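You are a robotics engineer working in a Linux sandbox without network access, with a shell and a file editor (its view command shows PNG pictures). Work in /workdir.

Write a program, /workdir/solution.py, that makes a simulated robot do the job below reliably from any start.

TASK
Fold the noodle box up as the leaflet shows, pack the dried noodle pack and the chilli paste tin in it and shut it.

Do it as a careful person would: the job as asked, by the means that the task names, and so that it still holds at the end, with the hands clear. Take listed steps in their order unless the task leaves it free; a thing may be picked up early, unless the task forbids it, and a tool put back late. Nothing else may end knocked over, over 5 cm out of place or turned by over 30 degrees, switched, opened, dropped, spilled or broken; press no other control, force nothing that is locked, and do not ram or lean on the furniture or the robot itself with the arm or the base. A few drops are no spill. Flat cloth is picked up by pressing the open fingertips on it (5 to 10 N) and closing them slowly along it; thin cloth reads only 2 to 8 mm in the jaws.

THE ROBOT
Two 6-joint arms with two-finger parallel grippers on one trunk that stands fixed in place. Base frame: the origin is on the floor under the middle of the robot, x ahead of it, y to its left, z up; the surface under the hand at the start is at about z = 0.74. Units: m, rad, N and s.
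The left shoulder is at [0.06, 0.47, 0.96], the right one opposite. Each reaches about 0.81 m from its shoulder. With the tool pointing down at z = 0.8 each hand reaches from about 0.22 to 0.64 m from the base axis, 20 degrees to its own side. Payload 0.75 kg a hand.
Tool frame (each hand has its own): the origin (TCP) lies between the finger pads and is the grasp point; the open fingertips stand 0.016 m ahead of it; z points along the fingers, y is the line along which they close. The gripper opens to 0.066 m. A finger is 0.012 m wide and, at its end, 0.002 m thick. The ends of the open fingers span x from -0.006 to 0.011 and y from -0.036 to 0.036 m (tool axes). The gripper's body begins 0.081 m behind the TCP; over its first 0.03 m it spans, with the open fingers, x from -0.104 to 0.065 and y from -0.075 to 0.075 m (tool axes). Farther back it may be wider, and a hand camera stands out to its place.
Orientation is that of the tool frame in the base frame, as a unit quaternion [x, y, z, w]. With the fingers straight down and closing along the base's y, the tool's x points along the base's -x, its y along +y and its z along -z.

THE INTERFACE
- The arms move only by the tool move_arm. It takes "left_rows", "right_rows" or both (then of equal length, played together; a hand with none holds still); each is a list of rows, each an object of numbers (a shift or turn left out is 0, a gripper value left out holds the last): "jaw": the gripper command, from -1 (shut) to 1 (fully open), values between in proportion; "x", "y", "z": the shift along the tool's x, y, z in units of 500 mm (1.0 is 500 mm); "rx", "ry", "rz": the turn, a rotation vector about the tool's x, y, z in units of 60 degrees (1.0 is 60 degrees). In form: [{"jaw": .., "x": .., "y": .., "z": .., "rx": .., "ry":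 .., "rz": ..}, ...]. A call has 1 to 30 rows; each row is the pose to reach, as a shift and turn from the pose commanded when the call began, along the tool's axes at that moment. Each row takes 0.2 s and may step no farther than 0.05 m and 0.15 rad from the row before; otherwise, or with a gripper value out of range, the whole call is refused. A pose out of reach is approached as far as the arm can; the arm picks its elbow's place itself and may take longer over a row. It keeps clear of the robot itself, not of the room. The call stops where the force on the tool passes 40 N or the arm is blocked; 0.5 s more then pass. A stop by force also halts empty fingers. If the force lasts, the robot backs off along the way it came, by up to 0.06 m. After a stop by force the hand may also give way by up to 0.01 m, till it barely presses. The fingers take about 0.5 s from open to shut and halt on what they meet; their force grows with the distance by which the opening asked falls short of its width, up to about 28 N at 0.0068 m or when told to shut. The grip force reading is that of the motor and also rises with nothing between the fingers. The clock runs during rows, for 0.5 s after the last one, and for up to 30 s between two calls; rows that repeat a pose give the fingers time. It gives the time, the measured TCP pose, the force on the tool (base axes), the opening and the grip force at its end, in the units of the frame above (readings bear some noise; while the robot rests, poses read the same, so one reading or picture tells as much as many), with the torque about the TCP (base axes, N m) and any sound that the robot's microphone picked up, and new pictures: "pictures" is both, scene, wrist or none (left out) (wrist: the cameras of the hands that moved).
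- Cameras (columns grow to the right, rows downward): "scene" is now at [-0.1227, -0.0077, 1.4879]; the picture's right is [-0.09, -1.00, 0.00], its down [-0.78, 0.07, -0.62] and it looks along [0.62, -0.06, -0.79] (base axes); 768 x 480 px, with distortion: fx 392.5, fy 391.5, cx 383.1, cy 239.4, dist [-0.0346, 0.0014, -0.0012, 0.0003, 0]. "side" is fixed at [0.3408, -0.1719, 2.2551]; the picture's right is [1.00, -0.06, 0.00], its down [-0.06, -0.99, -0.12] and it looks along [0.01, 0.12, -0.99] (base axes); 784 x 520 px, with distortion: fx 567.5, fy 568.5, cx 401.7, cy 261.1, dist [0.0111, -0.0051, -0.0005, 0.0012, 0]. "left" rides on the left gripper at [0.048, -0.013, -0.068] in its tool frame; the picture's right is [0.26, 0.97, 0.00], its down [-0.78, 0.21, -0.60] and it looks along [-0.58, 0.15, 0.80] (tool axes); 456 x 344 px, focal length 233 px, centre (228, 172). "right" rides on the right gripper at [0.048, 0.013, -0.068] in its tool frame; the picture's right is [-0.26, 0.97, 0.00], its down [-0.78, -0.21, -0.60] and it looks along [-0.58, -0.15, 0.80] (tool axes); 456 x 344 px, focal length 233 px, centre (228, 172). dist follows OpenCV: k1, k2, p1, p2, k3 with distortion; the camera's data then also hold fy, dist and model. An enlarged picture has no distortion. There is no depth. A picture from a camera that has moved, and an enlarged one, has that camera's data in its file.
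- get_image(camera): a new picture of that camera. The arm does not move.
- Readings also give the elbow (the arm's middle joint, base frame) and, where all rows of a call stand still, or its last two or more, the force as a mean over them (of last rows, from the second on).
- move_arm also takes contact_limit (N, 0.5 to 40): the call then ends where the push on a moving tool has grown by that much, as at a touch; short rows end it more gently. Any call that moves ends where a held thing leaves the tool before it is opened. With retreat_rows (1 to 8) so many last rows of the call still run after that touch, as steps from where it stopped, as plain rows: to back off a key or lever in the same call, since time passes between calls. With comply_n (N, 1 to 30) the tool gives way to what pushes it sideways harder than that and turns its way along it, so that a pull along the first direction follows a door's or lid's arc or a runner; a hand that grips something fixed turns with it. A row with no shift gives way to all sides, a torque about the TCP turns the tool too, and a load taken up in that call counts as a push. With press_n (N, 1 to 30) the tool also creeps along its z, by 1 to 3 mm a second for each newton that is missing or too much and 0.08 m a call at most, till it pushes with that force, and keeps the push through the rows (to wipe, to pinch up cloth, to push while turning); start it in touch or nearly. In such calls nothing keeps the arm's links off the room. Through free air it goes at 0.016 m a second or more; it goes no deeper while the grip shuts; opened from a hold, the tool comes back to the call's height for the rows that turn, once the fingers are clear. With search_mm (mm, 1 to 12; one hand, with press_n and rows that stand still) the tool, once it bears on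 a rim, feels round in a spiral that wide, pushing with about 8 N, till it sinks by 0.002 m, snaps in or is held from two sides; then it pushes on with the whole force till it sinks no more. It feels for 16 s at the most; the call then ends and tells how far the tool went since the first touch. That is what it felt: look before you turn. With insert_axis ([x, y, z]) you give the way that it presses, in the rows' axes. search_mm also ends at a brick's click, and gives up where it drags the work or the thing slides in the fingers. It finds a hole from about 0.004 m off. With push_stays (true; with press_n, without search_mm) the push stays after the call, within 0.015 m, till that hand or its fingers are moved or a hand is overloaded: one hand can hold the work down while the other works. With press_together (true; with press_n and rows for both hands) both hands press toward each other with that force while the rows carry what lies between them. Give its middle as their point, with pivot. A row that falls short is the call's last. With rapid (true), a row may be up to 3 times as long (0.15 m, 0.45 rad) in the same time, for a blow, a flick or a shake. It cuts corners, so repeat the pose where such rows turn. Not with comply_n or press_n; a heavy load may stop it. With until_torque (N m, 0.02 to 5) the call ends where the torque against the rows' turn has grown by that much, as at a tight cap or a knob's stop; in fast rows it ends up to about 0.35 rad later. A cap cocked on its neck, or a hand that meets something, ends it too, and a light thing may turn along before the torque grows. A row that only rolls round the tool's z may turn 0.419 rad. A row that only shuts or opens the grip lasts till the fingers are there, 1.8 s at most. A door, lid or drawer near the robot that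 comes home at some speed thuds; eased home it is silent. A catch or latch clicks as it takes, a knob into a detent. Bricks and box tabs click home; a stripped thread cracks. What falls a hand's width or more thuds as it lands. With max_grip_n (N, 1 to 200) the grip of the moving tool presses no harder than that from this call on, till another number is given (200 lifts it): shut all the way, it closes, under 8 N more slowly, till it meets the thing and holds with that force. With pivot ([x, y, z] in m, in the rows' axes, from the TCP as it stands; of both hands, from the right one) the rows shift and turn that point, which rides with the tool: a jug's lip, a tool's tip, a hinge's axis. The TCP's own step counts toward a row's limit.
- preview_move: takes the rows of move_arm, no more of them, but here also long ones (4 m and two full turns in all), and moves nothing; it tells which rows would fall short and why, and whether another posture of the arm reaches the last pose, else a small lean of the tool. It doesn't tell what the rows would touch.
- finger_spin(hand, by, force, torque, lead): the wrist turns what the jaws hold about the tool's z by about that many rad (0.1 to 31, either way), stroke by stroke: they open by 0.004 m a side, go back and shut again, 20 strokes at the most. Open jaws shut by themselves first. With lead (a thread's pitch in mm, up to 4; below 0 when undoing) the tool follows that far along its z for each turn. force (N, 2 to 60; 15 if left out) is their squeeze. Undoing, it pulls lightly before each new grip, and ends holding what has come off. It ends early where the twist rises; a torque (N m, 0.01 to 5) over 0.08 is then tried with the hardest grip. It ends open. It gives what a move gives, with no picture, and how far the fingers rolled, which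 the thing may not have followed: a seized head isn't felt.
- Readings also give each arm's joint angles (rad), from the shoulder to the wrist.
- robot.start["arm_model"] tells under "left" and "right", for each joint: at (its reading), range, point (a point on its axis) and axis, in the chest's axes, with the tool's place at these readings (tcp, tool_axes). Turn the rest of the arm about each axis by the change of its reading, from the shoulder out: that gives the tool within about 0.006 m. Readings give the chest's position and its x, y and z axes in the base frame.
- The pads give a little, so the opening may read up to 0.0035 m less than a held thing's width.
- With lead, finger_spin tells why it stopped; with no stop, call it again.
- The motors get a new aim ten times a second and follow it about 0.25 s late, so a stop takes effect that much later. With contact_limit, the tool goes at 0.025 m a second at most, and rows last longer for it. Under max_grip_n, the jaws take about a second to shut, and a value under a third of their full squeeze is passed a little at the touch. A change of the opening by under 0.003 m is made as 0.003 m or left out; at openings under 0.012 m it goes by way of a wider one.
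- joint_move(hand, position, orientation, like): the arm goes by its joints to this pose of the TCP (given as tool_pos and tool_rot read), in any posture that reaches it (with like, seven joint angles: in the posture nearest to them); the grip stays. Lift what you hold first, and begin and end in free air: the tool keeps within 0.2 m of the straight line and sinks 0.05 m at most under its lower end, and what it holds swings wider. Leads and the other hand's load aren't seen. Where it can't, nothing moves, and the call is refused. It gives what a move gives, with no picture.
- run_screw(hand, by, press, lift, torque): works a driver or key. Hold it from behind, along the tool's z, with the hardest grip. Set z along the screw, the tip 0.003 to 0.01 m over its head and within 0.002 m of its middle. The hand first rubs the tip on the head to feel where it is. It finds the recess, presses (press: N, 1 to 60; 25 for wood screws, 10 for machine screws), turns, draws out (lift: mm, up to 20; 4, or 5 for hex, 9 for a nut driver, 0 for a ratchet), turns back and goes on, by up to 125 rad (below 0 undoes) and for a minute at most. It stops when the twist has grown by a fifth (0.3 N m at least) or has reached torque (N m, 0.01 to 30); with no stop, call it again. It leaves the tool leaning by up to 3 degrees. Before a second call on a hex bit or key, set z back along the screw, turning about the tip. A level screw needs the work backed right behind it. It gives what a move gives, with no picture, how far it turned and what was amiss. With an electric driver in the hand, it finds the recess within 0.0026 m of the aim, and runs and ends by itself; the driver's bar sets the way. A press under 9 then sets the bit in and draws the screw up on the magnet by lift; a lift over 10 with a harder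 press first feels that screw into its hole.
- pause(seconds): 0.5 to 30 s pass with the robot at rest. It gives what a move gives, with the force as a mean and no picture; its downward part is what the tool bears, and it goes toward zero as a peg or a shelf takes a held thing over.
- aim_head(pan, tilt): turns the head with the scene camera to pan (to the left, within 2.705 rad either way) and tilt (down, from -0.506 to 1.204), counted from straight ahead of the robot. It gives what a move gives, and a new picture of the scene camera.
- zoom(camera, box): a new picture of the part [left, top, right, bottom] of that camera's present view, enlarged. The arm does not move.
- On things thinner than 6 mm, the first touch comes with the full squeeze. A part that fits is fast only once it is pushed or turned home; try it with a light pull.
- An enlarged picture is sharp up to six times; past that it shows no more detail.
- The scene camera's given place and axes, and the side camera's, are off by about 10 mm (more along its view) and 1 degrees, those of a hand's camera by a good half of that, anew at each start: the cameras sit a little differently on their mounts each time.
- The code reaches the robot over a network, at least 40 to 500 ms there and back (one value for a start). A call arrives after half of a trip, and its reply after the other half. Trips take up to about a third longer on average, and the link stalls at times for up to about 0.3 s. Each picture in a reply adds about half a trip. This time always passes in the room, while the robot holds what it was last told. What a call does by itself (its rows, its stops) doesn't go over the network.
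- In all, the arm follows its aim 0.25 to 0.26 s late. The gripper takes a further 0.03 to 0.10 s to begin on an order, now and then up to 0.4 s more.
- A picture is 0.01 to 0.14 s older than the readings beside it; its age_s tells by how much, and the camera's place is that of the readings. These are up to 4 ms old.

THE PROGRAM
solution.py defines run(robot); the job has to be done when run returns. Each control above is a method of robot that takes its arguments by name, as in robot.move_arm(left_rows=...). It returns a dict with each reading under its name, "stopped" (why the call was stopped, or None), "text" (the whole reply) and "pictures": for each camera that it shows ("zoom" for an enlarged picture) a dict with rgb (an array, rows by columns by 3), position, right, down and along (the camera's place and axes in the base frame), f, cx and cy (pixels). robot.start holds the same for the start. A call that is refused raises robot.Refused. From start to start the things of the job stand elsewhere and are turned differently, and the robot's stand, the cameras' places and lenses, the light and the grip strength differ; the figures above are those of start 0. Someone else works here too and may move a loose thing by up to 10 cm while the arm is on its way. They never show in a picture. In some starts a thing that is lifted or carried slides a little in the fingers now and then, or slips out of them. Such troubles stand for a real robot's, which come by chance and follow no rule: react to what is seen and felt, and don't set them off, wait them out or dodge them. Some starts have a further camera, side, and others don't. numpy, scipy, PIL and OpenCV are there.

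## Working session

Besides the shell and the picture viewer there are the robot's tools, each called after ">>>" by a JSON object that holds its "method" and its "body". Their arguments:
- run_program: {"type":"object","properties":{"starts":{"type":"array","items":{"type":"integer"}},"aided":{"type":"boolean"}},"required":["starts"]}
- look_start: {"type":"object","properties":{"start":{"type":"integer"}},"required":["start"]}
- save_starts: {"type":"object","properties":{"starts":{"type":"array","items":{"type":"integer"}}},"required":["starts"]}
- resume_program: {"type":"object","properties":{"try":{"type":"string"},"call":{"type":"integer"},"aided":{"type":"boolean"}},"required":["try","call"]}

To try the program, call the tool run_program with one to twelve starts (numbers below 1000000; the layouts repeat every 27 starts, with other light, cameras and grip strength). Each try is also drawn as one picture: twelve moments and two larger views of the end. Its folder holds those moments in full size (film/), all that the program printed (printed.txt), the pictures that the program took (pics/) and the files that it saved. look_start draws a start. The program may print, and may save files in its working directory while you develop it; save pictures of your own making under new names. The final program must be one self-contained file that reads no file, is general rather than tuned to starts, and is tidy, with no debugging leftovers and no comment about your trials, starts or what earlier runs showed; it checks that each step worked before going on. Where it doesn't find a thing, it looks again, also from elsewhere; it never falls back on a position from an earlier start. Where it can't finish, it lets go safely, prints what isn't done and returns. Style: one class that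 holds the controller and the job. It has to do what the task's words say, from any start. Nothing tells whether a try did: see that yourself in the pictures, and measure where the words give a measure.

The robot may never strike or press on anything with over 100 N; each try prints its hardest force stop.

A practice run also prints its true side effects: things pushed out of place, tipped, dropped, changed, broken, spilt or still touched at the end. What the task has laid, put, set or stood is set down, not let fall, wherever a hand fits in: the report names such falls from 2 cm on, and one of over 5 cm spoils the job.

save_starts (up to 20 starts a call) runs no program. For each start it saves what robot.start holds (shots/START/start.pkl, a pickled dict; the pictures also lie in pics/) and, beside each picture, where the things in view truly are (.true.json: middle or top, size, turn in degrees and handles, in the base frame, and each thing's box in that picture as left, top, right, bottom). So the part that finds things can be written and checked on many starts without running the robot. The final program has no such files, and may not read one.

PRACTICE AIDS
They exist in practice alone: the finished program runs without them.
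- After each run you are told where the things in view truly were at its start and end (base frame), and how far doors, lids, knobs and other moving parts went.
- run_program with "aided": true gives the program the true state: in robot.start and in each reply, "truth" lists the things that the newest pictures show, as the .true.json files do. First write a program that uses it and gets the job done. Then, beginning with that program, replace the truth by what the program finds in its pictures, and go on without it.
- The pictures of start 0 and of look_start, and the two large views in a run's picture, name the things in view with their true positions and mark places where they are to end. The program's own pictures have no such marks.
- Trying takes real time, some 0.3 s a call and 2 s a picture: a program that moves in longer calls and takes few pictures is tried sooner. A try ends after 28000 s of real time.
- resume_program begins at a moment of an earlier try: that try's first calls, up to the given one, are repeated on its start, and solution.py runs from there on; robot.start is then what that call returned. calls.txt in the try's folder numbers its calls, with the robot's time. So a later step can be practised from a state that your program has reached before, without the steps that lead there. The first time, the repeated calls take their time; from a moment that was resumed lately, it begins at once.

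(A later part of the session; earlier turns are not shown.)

```bash
cd /workdir; cat src/c_move.py
```

```text
class NoodleBoxJob:
    """The controller and the job. A step that goes wrong raises RuntimeError and is tried again."""

    def __init__(self, robot):
        self.robot = robot
        self.reading = robot.start
        self.arm_error = {h: np.zeros(len(ARM_SPREAD)) for h in HANDS}
        self.head_error = np.zeros(6)
        self.scene = self.white = self.found_at = None
        self.aim, self.sent, self.slack, self.push = {}, {}, {}, {}
        self.jaw = {h: 1.0 for h in HANDS}
        for hand in HANDS:
            self.take_over(hand)
        self.box = np.zeros(3)
        self.folds = {name: 0.0 for name in PANELS if name != 'floor'}
        self.mirror = 1
        self.front_hand, self.back_hand = HANDS
        self.clicks = 0

    # ------------------------------------------------------------ moving
    def read_pose(self, hand):
        axes = Rotation.from_quat(self.reading[hand + '_tool_rot']).as_matrix()
        return np.array(self.reading[hand + '_tool_pos']) + axes @ TIP, axes

    def joints(self, hand):
        return inverse(hand, *self.read_pose(hand))[0]

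    def pose(self, hand):
        """Where the fingertips truly are."""
        return true_pose(hand, self.joints(hand), self.arm_error[hand])

    def opening(self, hand):
        return self.reading[hand + '_grip_width'] / MM

    def slacken(self, hand):
        """Aims at where the hand is, so that its joints rest in their friction and press on nothing."""
        self.aim[hand], self.slack[hand], self.push[hand] = self.pose(hand), np.zeros(6), np.zeros(3)

    def take_over(self, hand):
        """Starts from where the hand is; at rest the robot holds it there against its weight."""
        self.slacken(hand)
        self.sent[hand] = self.command_for(hand, *self.aim[hand], np.zeros(3))

    def call(self, control, **arguments):
        try:
            reply = getattr(self.robot, control)(**arguments)
        except self.robot.Refused as refusal:
            for hand in HANDS:
                self.take_over(hand)
            raise RuntimeError(f'the robot refused {control}: {refusal}') from refusal
        if 'left_tool_pos' in reply:
            self.reading = reply
        self.clicks += sum(line.count('click') for line in re.findall(r'heard:.*', reply['text']))
        return reply

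    def command_for(self, hand, tip, axes, push, ease=1.0):
        """The pose to command so that the soft, rubbing arm comes to this pose and pushes with this force.

        With ease below 1 a joint takes up only that share of its dead band in one row."""
        q = inverse(hand, tip, axes)[0]
        jacobian = forward(hand, q)[2]
        moved = 10 * (q - inverse(hand, *self.aim[hand])[0]) + 2 * jacobian.T @ (push - self.push[hand]) / STIFFNESS
        moved = np.clip(moved, -2 * ease * FRICTION, 2 * ease * FRICTION)
        self.slack[hand] = np.clip(self.slack[hand] + moved, -FRICTION, FRICTION)
        self.aim[hand], self.push[hand] = (tip, axes), push
        lead = self.slack[hand] + SAG * jacobian[2] + jacobian.T @ push / STIFFNESS
        return forward(hand, joints_for(hand, tip, axes, self.arm_error[hand]) + lead)[:2]

    def steps_along(self, hand, way, step=0.03, turn=0.11):
        """Splits waypoints (dicts of at, axes, gap, push, rows, ease) into steps of one row each."""
        (tip, axes), push, steps = self.aim[hand], self.push[hand], []
        for point in way:
            to_tip, to_axes = np.array(point.get('at', tip), float), point.get('axes', axes)
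            to_push = np.array(point.get('push', push), float)
            roll = inverse(hand, to_tip, to_axes)[0][5] - inverse(hand, tip, axes)[0][5]
            roll *= -SIDE[hand] * (abs(roll) > 1.5)          # a long roll goes the way that the wrist allows
            swing = to_vector(axes.T @ to_axes @ rot_z(-roll))
            count = int(np.ceil(max(np.linalg.norm(to_tip - tip) / step, np.linalg.norm(swing + roll * UP) / turn,
                                    point.get('rows', 1)) - 1e-6))
            for s in np.arange(1, count + 1) / count:
                steps.append((point.get('gap'), tip + (to_tip - tip) * s, axes @ from_vector(swing * s) @ rot_z(roll * s),
                              push + (to_push - push) * s, point.get('ease', 1.0)))
            tip, axes, push = to_tip, to_axes, to_push
        return steps

    def move(self, ways, carrying=False, **options):
        """Plays waypoints for one or both hands.

        Card that shifts between the fingers may end a call as a lost load would; the move then goes on."""
        steps = {h: self.steps_along(h, way) for h, way in ways.items()}
        goals = []
        for i in range(max(len(own) for own in steps.values())):
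            goals.append({})
            for hand, own in steps.items():
                gap, *pose = own[min(i, len(own) - 1)]
                self.jaw[hand] = self.jaw[hand] if gap is None else min(2 * gap / OPEN - 1, 1.0)
                goals[-1][hand] = (*self.command_for(hand, *pose), self.jaw[hand])
        for _ in range(5):
            why, goals = self.play(goals, options)
            if not why:
                return
            if carrying or 'left the tool' not in why:
                break
            idle = {h: (*self.sent[h], self.jaw[h]) for h in HANDS if h not in goals[0]}
            goals = [{**idle, **goal} for goal in [goals[0]] + goals]
            for hand in HANDS:
                q = self.joints(hand)
                self.sent[hand] = forward(hand, q + SAG * forward(hand, q)[2][2])[:2]
        for hand in HANDS:
            self.take_over(hand)
        raise RuntimeError('a move was stopped: ' + str(self.reading['stopped']))

    def play(self, goals, options):
        """Sends commanded poses as rows that keep to the step limits; returns why it stopped, and the poses left."""
        poses, last = [], self.sent
        for goal in goals:
            swing = {h: to_vector(last[h][1].T @ goal[h][1]) for h in goal}
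            parts = int(np.ceil(max(max(np.linalg.norm(goal[h][0] - last[h][0]) / 0.046,
                                        np.linalg.norm(swing[h]) / 0.145, 1) for h in goal)))
            poses += [{h: (last[h][0] + (goal[h][0] - last[h][0]) * s, last[h][1] @ from_vector(swing[h] * s), goal[h][2])
                       for h in goal} for s in np.arange(1, parts + 1) / parts]
            last = goal
        for first in range(0, len(poses), 30):
            rows = {h + '_rows': self.rows_for(h, [pose[h] for pose in poses[first:first + 30]]) for h in poses[0]}
            reply = self.call('move_arm', **rows, **options)
            if reply['stopped']:
                row = re.search(r'stopped in row (\d+)', reply['text'])
                return reply['text'], poses[min(first + (int(row[1]) - 1 if row else 29), len(poses) - 1):]
        return None, []

    def rows_for(self, hand, poses):
        start, start_axes = self.sent[hand]
        rows = []
        for tip, axes, jaw in poses:
            shift = start_axes.T @ ((tip - axes @ TIP) - (start - start_axes @ TIP)) / 0.5
            turn = to_vector(start_axes.T @ axes) / (60 * DEG)
            rows.append(dict(zip(('x', 'y', 'z', 'rx', 'ry', 'rz', 'jaw'), map(float, (*shift, *turn, jaw)))))
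        self.sent[hand] = poses[-1][:2]
        return rows

    def jump(self, hand, tip, axes):
        """Goes to a pose in free air by the joints, which also fixes the arm's posture and commanded pose."""
        tip, axes = self.sent[hand] = self.command_for(hand, tip, axes, np.zeros(3))
        like = np.insert(inverse(hand, tip, axes)[0], 2, 0.0)
        self.call('joint_move', hand=hand, position=(tip - axes @ TIP).tolist(),
                  orientation=Rotation.from_matrix(axes).as_quat().tolist(), like=like.tolist())

    @staticmethod
    def rest_pose(hand):
        return np.array([0.33, 0.42 * SIDE[hand], 1.0]), attitude(0, 0, -10 * SIDE[hand])

    def rise(self, hand, height):
        """A waypoint straight above the hand's aim, at least height mm over the table."""
        tip = self.aim[hand][0]
        return dict(at=[tip[0], tip[1], max(tip[2], TABLE_Z + height * MM)], push=[0, 0, 0])

    def rest(self, *hands):
        """Takes hands that are clear of the card out of the head camera's way."""
        ways = {h: [dict(zip(('at', 'axes'), self.rest_pose(h)), push=[0, 0, 0])] for h in hands
                if np.linalg.norm(self.aim[h][0] - self.rest_pose(h)[0]) > 0.02}
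        if ways:
            self.move(ways)

    def let_up(self, *hands):
        """Eases fingertips off what they press on and lifts them."""
        self.move({h: [dict(at=self.pose(h)[0], push=[0, 0, -1], rows=3),
                       dict(at=self.pose(h)[0] + 0.01 * UP, push=[0, 0, 0], rows=2),
                       dict(at=self.pose(h)[0] + 0.1 * UP)] for h in hands})

    def withdraw(self):
        """Lets go of whatever the hands hold or press on, and takes them away upward and outward."""
        for hand in sorted(HANDS, key=lambda h: np.linalg.norm(self.push[h])):
            tip, axes = self.pose(hand)
            if np.linalg.norm(tip - self.rest_pose(hand)[0]) > 0.03:
                back = tip - 0.04 * axes[:, 2]
                self.move({hand: [dict(at=tip, axes=axes, push=[0, 0, 0], gap=self.opening(hand) + 10, rows=4),
                                  dict(at=back, rows=4)]}, max_grip_n=200)
                self.move({hand: [self.rise(hand, 130)]})
                self.jump(hand, *self.rest_pose(hand))

    @staticmethod
    def within_reach(hand, tip, axes, reach=0.572):
        """An attitude leant outward as far as need be for the arm to reach this point without straightening."""
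        across = unit(np.cross(tip - shoulder(hand), UP))
        for lean in np.arange(0, 40) * DEG:
            if inverse(hand, tip, rot(across, lean) @ axes)[1] < reach:
                break
        return rot(across, lean) @ axes

    @staticmethod
    def strain(hand, tip, axes):
        """How awkward a pose is for the arm: infinite where it is out of range or meets the robot's stand."""
        q, stretch = inverse(hand, tip, axes)
        body = tip + HAND_BODY @ axes.T
        if (stretch > 0.578 or not 0.2 < q[4] < 2.1 or abs(q[5]) > 2.9
                or np.any((body[:, 0] < STAND[0]) & (body[:, 2] < STAND[1]))
                or np.linalg.norm((body - shoulder(hand))[:, :2], axis=1).min() < 0.1):
            return np.inf
        return 0.1 * q[5] ** 2 + 0.3 * q[3] ** 2 + 2 * max(0.6 - q[4], 0) + 50 * max(stretch - 0.565, 0)

    # ------------------------------------------------------------ the box's frame
    def frame(self, box=None):
        """The box's axes; its x is mirrored where need be, so that it points toward the robot."""
        return rot_z((self.box if box is None else box)[2]) * [self.mirror, 1, 1]

    def at(self, x, y, z=0.0, box=None):
        """A point given in mm in the box's frame (z from the table), in the base frame."""
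        box = self.box if box is None else box
        return np.array([box[0], box[1], TABLE_Z]) + self.frame(box) @ np.array([x, y, z]) * MM

    def local(self, point):
        return (point - self.at(0, 0)) @ self.frame() / MM

    def tool(self, spin, toward_x=0.0, toward_y=0.0):
        """A tool attitude in the box's frame: pointing down, leant toward x and y, its -x facing spin (degrees)."""
        roll, pitch = rot_y(-toward_x * DEG), rot_x(toward_y * DEG)
        lean = pitch @ roll if abs(np.sin(spin * DEG)) < 0.7 else roll @ pitch
        return self.frame() @ lean @ attitude(0, 0, spin) * [1, self.mirror, 1]

    def finger_offset(self, axes, gap, toward):
        """From the middle of the fingertips to the lowest pad corner of the finger that lies toward (x, y)."""
        side = np.sign(axes[:, 1] @ self.frame() @ [*toward, 0])
        return axes @ [np.clip(-axes[2, 0] * 10, -1, 1) * 5.5, side * gap / 2, 0] * MM

    def finger(self, point, axes, gap=OPEN, toward=(0, 0), push=(0, 0, 0), **more):
        """A waypoint for one finger at a point of the box's frame, the jaws gap mm apart."""
        return dict(at=self.at(*point) - self.finger_offset(axes, gap, toward), axes=axes, gap=gap,
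                    push=self.frame() @ push, **more)

    def finger_place(self, hand, gap=OPEN, toward=(0, 0)):
        tip, axes = self.pose(hand)
        return self.local(tip + self.finger_offset(axes, gap, toward))

    # ------------------------------------------------------------ the cameras
    def head_view(self, picture):
        view = make_view(picture)
        view.told = view.origin, view.axes
        view.origin, view.axes = self.camera_place(view)
        return view

    def look_round(self):
        self.scene = self.head_view(self.call('get_image', camera='scene')['pictures']['scene'])
        return self.scene

    def look_at(self, points, margin):
        """An enlarged picture by the head's camera of these points and a margin (m) round them."""
        size = np.array(self.scene.image.shape[1::-1])
        pixels = project(self.scene, np.atleast_2d(points))
        spare = margin / np.linalg.norm(np.mean(np.atleast_2d(points), 0) - self.scene.origin) * self.scene.focal[0]
        half = np.clip(((np.ptp(pixels, axis=0) / 2 + spare) / size).max(), 1 / 12, 1 / 2) * size
        middle = np.clip((pixels.min(0) + pixels.max(0)) / 2, half, size - half)
        box = [int(v) for v in (*(middle - half), *(middle + half))]
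        return self.head_view(self.call('zoom', camera='scene', box=box)['pictures']['zoom'])

    def hand_view(self, hand):
        view = make_view(self.call('get_image', camera=hand)['pictures'][hand])
        tip, axes = self.read_pose(hand)
        view.hand, view.joints = hand, self.joints(hand)
        view.told = axes.T @ (view.origin - tip), axes.T @ view.axes
        view.origin, view.axes = self.camera_place(view)
        return view

    def camera_place(self, view):
        """Where the camera of a view truly was."""
        if not view.hand:
            return shifted(*view.told, self.head_error)
        tip, axes = true_pose(view.hand, view.joints, self.arm_error[view.hand])
        origin, own_axes = shifted(*view.told, self.arm_error[view.hand][6:12])
        return tip + axes @ origin, axes @ own_axes

    # ------------------------------------------------------------ calibrating on the flat blank
    def over_blank(self, origin, axes):
        """A pose in the frame of the flat blank."""
        return (origin - self.at(0, 0)) @ rot_z(self.box[2]), rot_z(-self.box[2]) @ axes

    def fit_calibration(self, views, rough):
        """Fits the blank's place and the errors of arms and cameras to the views; returns those that agree with it."""
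        sights, start = [], self.box
        for view in views:
            place = self.over_blank(*self.camera_place(view))
            sight = sight_flat(view, turn_onto_flat(view, place, self.white), 16) if rough else sight_flat(view, place, 6)
            sights += [(view, *sight)] if sight else []

        def misses(scaled):
            self.box, self.head_error = start + scaled[:3] * [0.03, 0.03, 0.1], scaled[3:9] * HEAD_SPREAD
            self.arm_error = dict(zip(HANDS, scaled[9:].reshape(2, -1) * ARM_SPREAD))
            out = [scaled]
            for view, (seen_origin, seen_axes), weight in sights:
                origin, axes = self.over_blank(*self.camera_place(view))
                miss = weight @ np.r_[origin - seen_origin, to_vector(axes @ seen_axes.T)]
                out.append(miss / (1 + miss @ miss / 30) ** 0.3)
            return np.concatenate(out)

        best = least_squares(misses, np.zeros(9 + 2 * len(ARM_SPREAD)), max_nfev=15).x
        sizes = np.linalg.norm(misses(best)[len(best):].reshape(-1, 6), axis=1)
        self.sizes = sizes
        return [view for (view, *_), size in zip(sights, sizes) if size < 5]

    def viewpoints(self, hand, count):
        """Poses over the blank that differ much in every joint, from which the hand's camera sees much of it."""
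        view, random, found = self.hand_view(hand), np.random.default_rng(0), []
        outline = FLAT_POINTS[::4] @ rot_z(self.box[2]).T + self.at(0, 0)
        for _ in range(4000):
            tip = random.uniform([0.28, -0.05, 0.11], [0.5, 0.3, 0.2]) * [1, SIDE[hand], 1] + [0, self.box[1], TABLE_Z]
            axes = attitude(*random.uniform([0, 0, 0], [360, 45, 360]))
            x, y = project(view, outline, (tip + axes @ view.told[0], axes @ view.told[1])).T / view.centre[:, None] - 1
            seen = np.mean((abs(x) < 0.95) & (abs(y) < 0.95) & ((y < -0.35) | (abs(x) < 0.3)))
            q, body = inverse(hand, tip, axes)[0], tip + HAND_BODY @ axes.T
            if seen > 0.35 and self.strain(hand, tip, axes) < 2 and q[4] > 0.35 and body[:, 0].max() < 0.57:
                found.append((q, tip, axes))
        if len(found) < count:
            raise RuntimeError('the blank lies out of reach')
        joints = np.array([q for q, _, _ in found])
        joints, chosen = joints / joints.std(0), [0]
        while len(chosen) < count:
            chosen.append(np.linalg.norm(joints[:, None] - joints[chosen], axis=2).min(1).argmax())
        return [found[i][1:] for i in sorted(chosen, key=lambda i: joints[i, 5])]

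    def find_blank(self):
        """Looks for the flat blank, straight ahead first, then to either side."""
        for pan, tilt in ((0, 0.95), (0.4, 0.9), (-0.4, 0.9), (0, 0.7)):
            self.scene = self.head_view(self.call('aim_head', pan=pan, tilt=tilt)['pictures']['scene'])
            self.box, match = search_blank(self.scene)
            if match > 0.45:
                self.white = table_colour(self.scene)
                return
        raise RuntimeError('the flat blank is nowhere to be seen')

    def calibrate(self):
        """Finds the blank, and from its edges in all three cameras where the hands and cameras truly are."""
        for hand in HANDS:
            self.jump(hand, *self.rest_pose(hand))
        self.find_blank()
        outline = np.array([self.at(*corner) for corner in OUTLINE])
        views = [self.look_at(outline, 0.03)]
        for hand in HANDS:
            for pose in self.viewpoints(hand, 12):
                self.jump(hand, *pose)
                self.call('pause', seconds=0.5)
                views.append(self.hand_view(hand))
            self.jump(hand, *self.rest_pose(hand))
        views.append(self.look_at(outline, 0.03))
        self.fit_calibration(views, rough=True)
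        agreed = [view.hand for view in self.fit_calibration(views, rough=False)]
        if agreed.count(None) < 2 or min(agreed.count(h) for h in HANDS) < 9:
            raise RuntimeError('the views of the blank do not agree')
        for hand in HANDS:
            self.aim[hand] = self.pose(hand)
        self.look_round()
        self.mirror = 1 if np.cos(self.box[2]) < 0 else -1
        self.front_hand, self.back_hand = HANDS[::self.mirror]
        self.found_at = self.box[0]
```

```bash
cd /workdir; cat src/d_track.py src/z_dev.py; cat tools/mk.sh tools/recs.py
```

```text
    # ------------------------------------------------------------ following the box
    def card_corners(self):
        frames = panel_frames(self.folds)
        return np.array([self.at(*(frames[name][0] @ [*corner, 1] + frames[name][1]))
                         for name in PANELS for corner in PANELS[name][3]])

    def observe(self, expected=None):
        """Measures the box's place, and the angles of the creases for which an expected angle is given."""
        self.folds.update(expected or {})

    def check_unmoved(self):
        before = self.box
        self.observe()
        if not self.lies_at(before):
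            raise RuntimeError('the box has been moved')

    def lies_at(self, place):
        return np.linalg.norm((self.box - place)[:2]) < 0.012 and abs(wrap(self.box[2] - place[2])) < 5 * DEG


# ================================================================ development only
import pickle, sys, copy, base64, time
np.set_printoptions(precision=4,suppress=True,linewidth=170)
NAMES={'side-':'left side','side+':'right side','front ear-':'left front ear','front ear+':'right front ear','back ear-':'left back ear','back ear+':'right back ear','front':'front wall','top':'wall top','inner':'inner wall','back':'back wall','lid':'lid','tongue':'lid tongue'}
SHORT={'side-':'S-','side+':'S+','front ear-':'F-','front ear+':'F+','back ear-':'B-','back ear+':'B+','front':'FW','top':'WT','inner':'IW','back':'BW','lid':'LID','tongue':'TG'}
class Dev(NoodleBoxJob):
    use_truth=True; first=0; last=99
    def __init__(s,robot):
        s.truth={}; s.n=0; s.T=np.zeros(3); s.records=[]; s.zooms=0; s.old={}; s.logf=open('log.txt','a')
        for t in robot.start.get('truth') or []: s.truth[t['name']]=t
        super().__init__(robot)
    def log(s,*a,loud=False):
        print(*a,file=s.logf,flush=True)
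        if loud: print(*a)
    def call(s,control,**a):
        r=super().call(control,**a); s.n+=1; s.zooms+=control=='zoom'
        for t in r.get('truth') or []: s.truth[t['name']]=t
        for l in r.get('text','').split('\n'):
            if l and control in('move_arm','joint_move','pause') and not l.startswith(('clock','left_','right_','chest','head pan','stops so','left joints allow','right joints allow')) and 'times; it has' not in l: s.log('   TXT',s.n,l[:200])
        return r
    def true_box(s):
        t=s.truth; b=t['noodle box']; c=np.array(b['centre'][:2]); yaw=b['yaw']*DEG
        if 'noodle box left side' in t and 'noodle box right side' in t:
            d=np.array(t['noodle box right side']['pivot'])-t['noodle box left side']['pivot']; y2=np.arctan2(d[1],d[0])
            if abs(wrap(y2-yaw))<0.8*DEG: yaw+=np.clip(wrap(y2-yaw),-.5*DEG,.5*DEG)
        return np.array([*c,yaw])
    def mapped(s,t): return np.array([*(rot_z(s.T[2])[:2,:2]@t[:2]+s.T[:2]),t[2]+s.T[2]])
    def now(s,n):
        if s.mirror<0: n=n.translate(str.maketrans('+-','-+'))
        return s.truth.get('noodle box '+NAMES[n],{}).get('now',0)
    def angles(s):
        o=[]
        for k,v in SHORT.items():
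            a=s.now(k)
            if abs(a-s.old.get(k,0))>1.2: o.append(f"{v}={a:.{int(abs(a)<5)}f}"); s.old[k]=a
        return ' '.join(o)
    def calibrate(s):
        super().calibrate()
        s.log('cal sizes',s.sizes.round(1),'mirror',s.mirror); [s.log((s.arm_error[h]*1000).round(0)) for h in HANDS]
        if s.truth:
            t=s.true_box(); a=wrap(s.box[2]-t[2]); s.T=np.array([*(s.box[:2]-rot_z(a)[:2,:2]@t[:2]),a]); s.log('cal',len(s.sizes),s.sizes.max().round(1),'vs truth',((s.box-t)[:2]*1000).round(1),round(a/DEG,2),loud=True)
    def move(s,ways,**o):
        try: super().move(ways,**o)
        finally:
            f=sys._getframe(1); t=f"[{s.n}] {f.f_code.co_name}:{f.f_lineno}"
            for h in ways:
                p=s.local(s.pose(h)[0]); e=p-s.local(s.aim[h][0])
                t+=f" {h[0]} {p[0]:.0f} {p[1]:.0f} {p[2]:.1f} e {e[0]:.0f} {e[1]:.0f} {e[2]:.0f} g{s.opening(h):.0f}"
            if s.truth and s.found_at:
                b=s.mapped(s.true_box()); d=s.local(np.array([*b[:2],TABLE_Z])); tl=s.truth['noodle box']['tilt']
                t+=f" |box {d[0]:.0f} {d[1]:.0f} {wrap(b[2]-s.box[2])/DEG:.1f}"+(f" tilt {tl}" if tl else '')+' '+s.angles()
            s.log(t,'F',*[f"{np.linalg.norm(s.reading[h+'_contact_force']):.0f}" for h in HANDS])
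    def look_at(s,points,margin):
        s.last_view=super().look_at(points,margin); return s.last_view
    def observe(s,expected=None):
        before=s.box.copy(); prior=dict(s.folds); f=sys._getframe(1); t0=time.process_time()
        if s.use_truth:
            s.folds.update(expected or {}); s.look_at(s.card_corners(),0.04)
        else: super().observe(expected)
        t=f"[{s.n}] OBS {f.f_code.co_name}:{f.f_lineno} {time.process_time()-t0:.1f}s"
        if s.truth:
            b=s.mapped(s.true_box()); A={k:s.now(k) for k in NAMES}; v=copy.copy(s.last_view); v.image=None
            s.records.append(dict(zoom=s.zooms,n=s.n,view=v.__dict__,before=before,prior=prior,expected=expected,box=b,folds=A,mirror=s.mirror,white=s.white,tag=f.f_code.co_name,tilt=s.truth['noodle box']['tilt']))
            pickle.dump(s.records,open('records.pkl','wb'))
            if s.use_truth:
                s.box=b; s.folds.update({k:A[k] for k in expected or {}})
            d=s.local(np.array([*b[:2],TABLE_Z])); t+=f" err {d[0]:.1f} {d[1]:.1f} {wrap(b[2]-s.box[2])/DEG:.1f} "+' '.join(f"{SHORT[k]}={s.folds[k]:.0f}({A[k]:.0f})" for k in expected or {})
        else: t+=' '+' '.join(f"{SHORT[k]}={s.folds[k]:.0f}" for k in expected or {})
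        s.log(t,f"moved {np.linalg.norm((s.box-before)[:2])*1000:.0f}",getattr(s,'quality',''))
    def item_error(s,item,p):
        if p is None or item.name not in s.truth: return p
        t=s.truth[item.name]; q=s.mapped(np.array([*t['centre'][:2],t['yaw']*DEG]))
        return f"at {p.round(3)} err {((p-q)[:2]*1000).round(1)} {wrap(2*(p[2]-q[2]))/2/DEG*(item is PACK):.1f} z {t['centre'][2]} tilt {t['tilt']}"
    def find_item(s,item):
        p=super().find_item(item); s.log(f'[{s.n}] find',item.name,s.item_error(item,p)); return p
    def spot_close(s,hand,item,place):
        p=super().spot_close(hand,item,place); s.log(f'[{s.n}] close',item.name,s.item_error(item,p)); return p
    def is_packed(s,item):
        p=super().is_packed(item); t=s.truth.get(item.name)
        s.log(f'[{s.n}] packed',item.name,p,t and (s.local(np.array([*s.mapped(np.array([*t['centre'][:2],0]))[:2],t['centre'][2]])).round(0),t['yaw'],t['tilt'])); return p
    def stages(s):
        def wrapped(i,name,f):
            def g():
                s.log(f'[{s.n}] STAGE {i} {name}'); s.save(i); f()
                if s.truth and i in(3,5,6,7,9): print(f'[{s.n}]',i,' '.join(f"{SHORT[k]}={s.now(k):.0f}" for k in {3:['side+','side-'],5:['side+','side-','front ear+','front ear-','back ear+','back ear-'],6:['front','top','inner'],7:['back','lid','tongue'],9:list(SHORT)}[i]))
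            return g
        return [(n,wrapped(i,n,f)) for i,(n,f) in enumerate(super().stages()) if s.first<=i<=s.last]
    def save(s,name):
        if s.scene is None: return
        d={k:v for k,v in s.__dict__.items() if k not in ('robot','reading','logf','records','last_view','zooms','first','last','use_truth')}
        v=copy.copy(s.scene); v.image=np.zeros(v.image.shape[:2]+(0,)); d['scene']=v
        pickle.dump(d,open(f'state_{name}_{s.n}.pkl','wb'))
    def load(s,blob):
        d=pickle.loads(base64.b64decode(blob)); d['old']={}; s.__dict__.update(d)
def run(robot):
    s=Dev(robot)
    if BLOB: s.load(BLOB)
    s.__dict__.update(OPTIONS); s.run()
#!/bin/bash
# mk.sh final | mk.sh 'dict(options)' [state.pkl] [extra.py]
cd /workdir; cat src/a_model.py src/b_view.py src/c_move.py src/d_track.py src/e_job.py > tmp/job.py; cp tmp/job.py solution.py
if [ "$1" != final ]; then
  cat src/z_dev.py >> solution.py; echo "OPTIONS=$1" >> solution.py
  if [ -n "$2" ]; then echo "BLOB='$(base64 -w0 $2)'" >> solution.py; else echo "BLOB=None" >> solution.py; fi
  if [ -n "$3" ]; then cat $3 >> solution.py; fi
fi
python3 -m py_compile solution.py
import sys,glob,pickle,json; sys.path.insert(0,'/workdir/tmp')
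from job import *
from PIL import Image
def records(run):
    R=pickle.load(open(f'{run}/records.pkl','rb')); Z=sorted(glob.glob(f'{run}/pics/*_zoom.png'),key=lambda f:int(f.split('/')[-1].split('_')[0]))
    for r in R: r['file']=Z[r['zoom']-1]; r['run']=run.split('/')[-1]
    return R
def view_of(r):
    v=SimpleNamespace(**r['view']); v.rgb=np.array(Image.open(r['file']).convert('RGB')); v.image=cv2.GaussianBlur(v.rgb.astype(np.float32),(0,0),0.8); return v
def job_of(r):
    J=NoodleBoxJob.__new__(NoodleBoxJob); J.mirror=r['mirror']; J.white=r['white']; J.box=r['before'].copy(); J.folds=dict(r['prior']); return J
def draw(r,box=None,folds=None,im=None,col=(0,255,0)):
    v=view_of(r); J=job_of(r); J.box=r['box'] if box is None else box; F=panel_frames(folds or r['folds'])
    if im is None: im=(255*(v.rgb[...,::-1]/255.)**0.8).astype(np.uint8).copy()
    for n in PANELS:
        for a,b in zip(PANELS[n][3],PANELS[n][3][1:]+PANELS[n][3][:1]):
            for s in np.linspace(0,1,int(np.hypot(*np.subtract(a,b))/9)+2):
                p=project(v,J.at(*(F[n][0]@[*(np.array(a)*(1-s)+np.array(b)*s),1]+F[n][1]))); cv2.circle(im,tuple(np.int32(p+.5)),0,col,-1)
    return im
def sheet(ims,cols,W=512):
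    ims=[cv2.resize(i,(W,W*5//8),interpolation=cv2.INTER_AREA) for i in ims]
    while len(ims)%cols: ims.append(ims[0]*0)
    cv2.imwrite('/workdir/tmp/sheet.jpg',np.vstack([np.hstack(ims[i:i+cols]) for i in range(0,len(ims),cols)]),[1,90])
```

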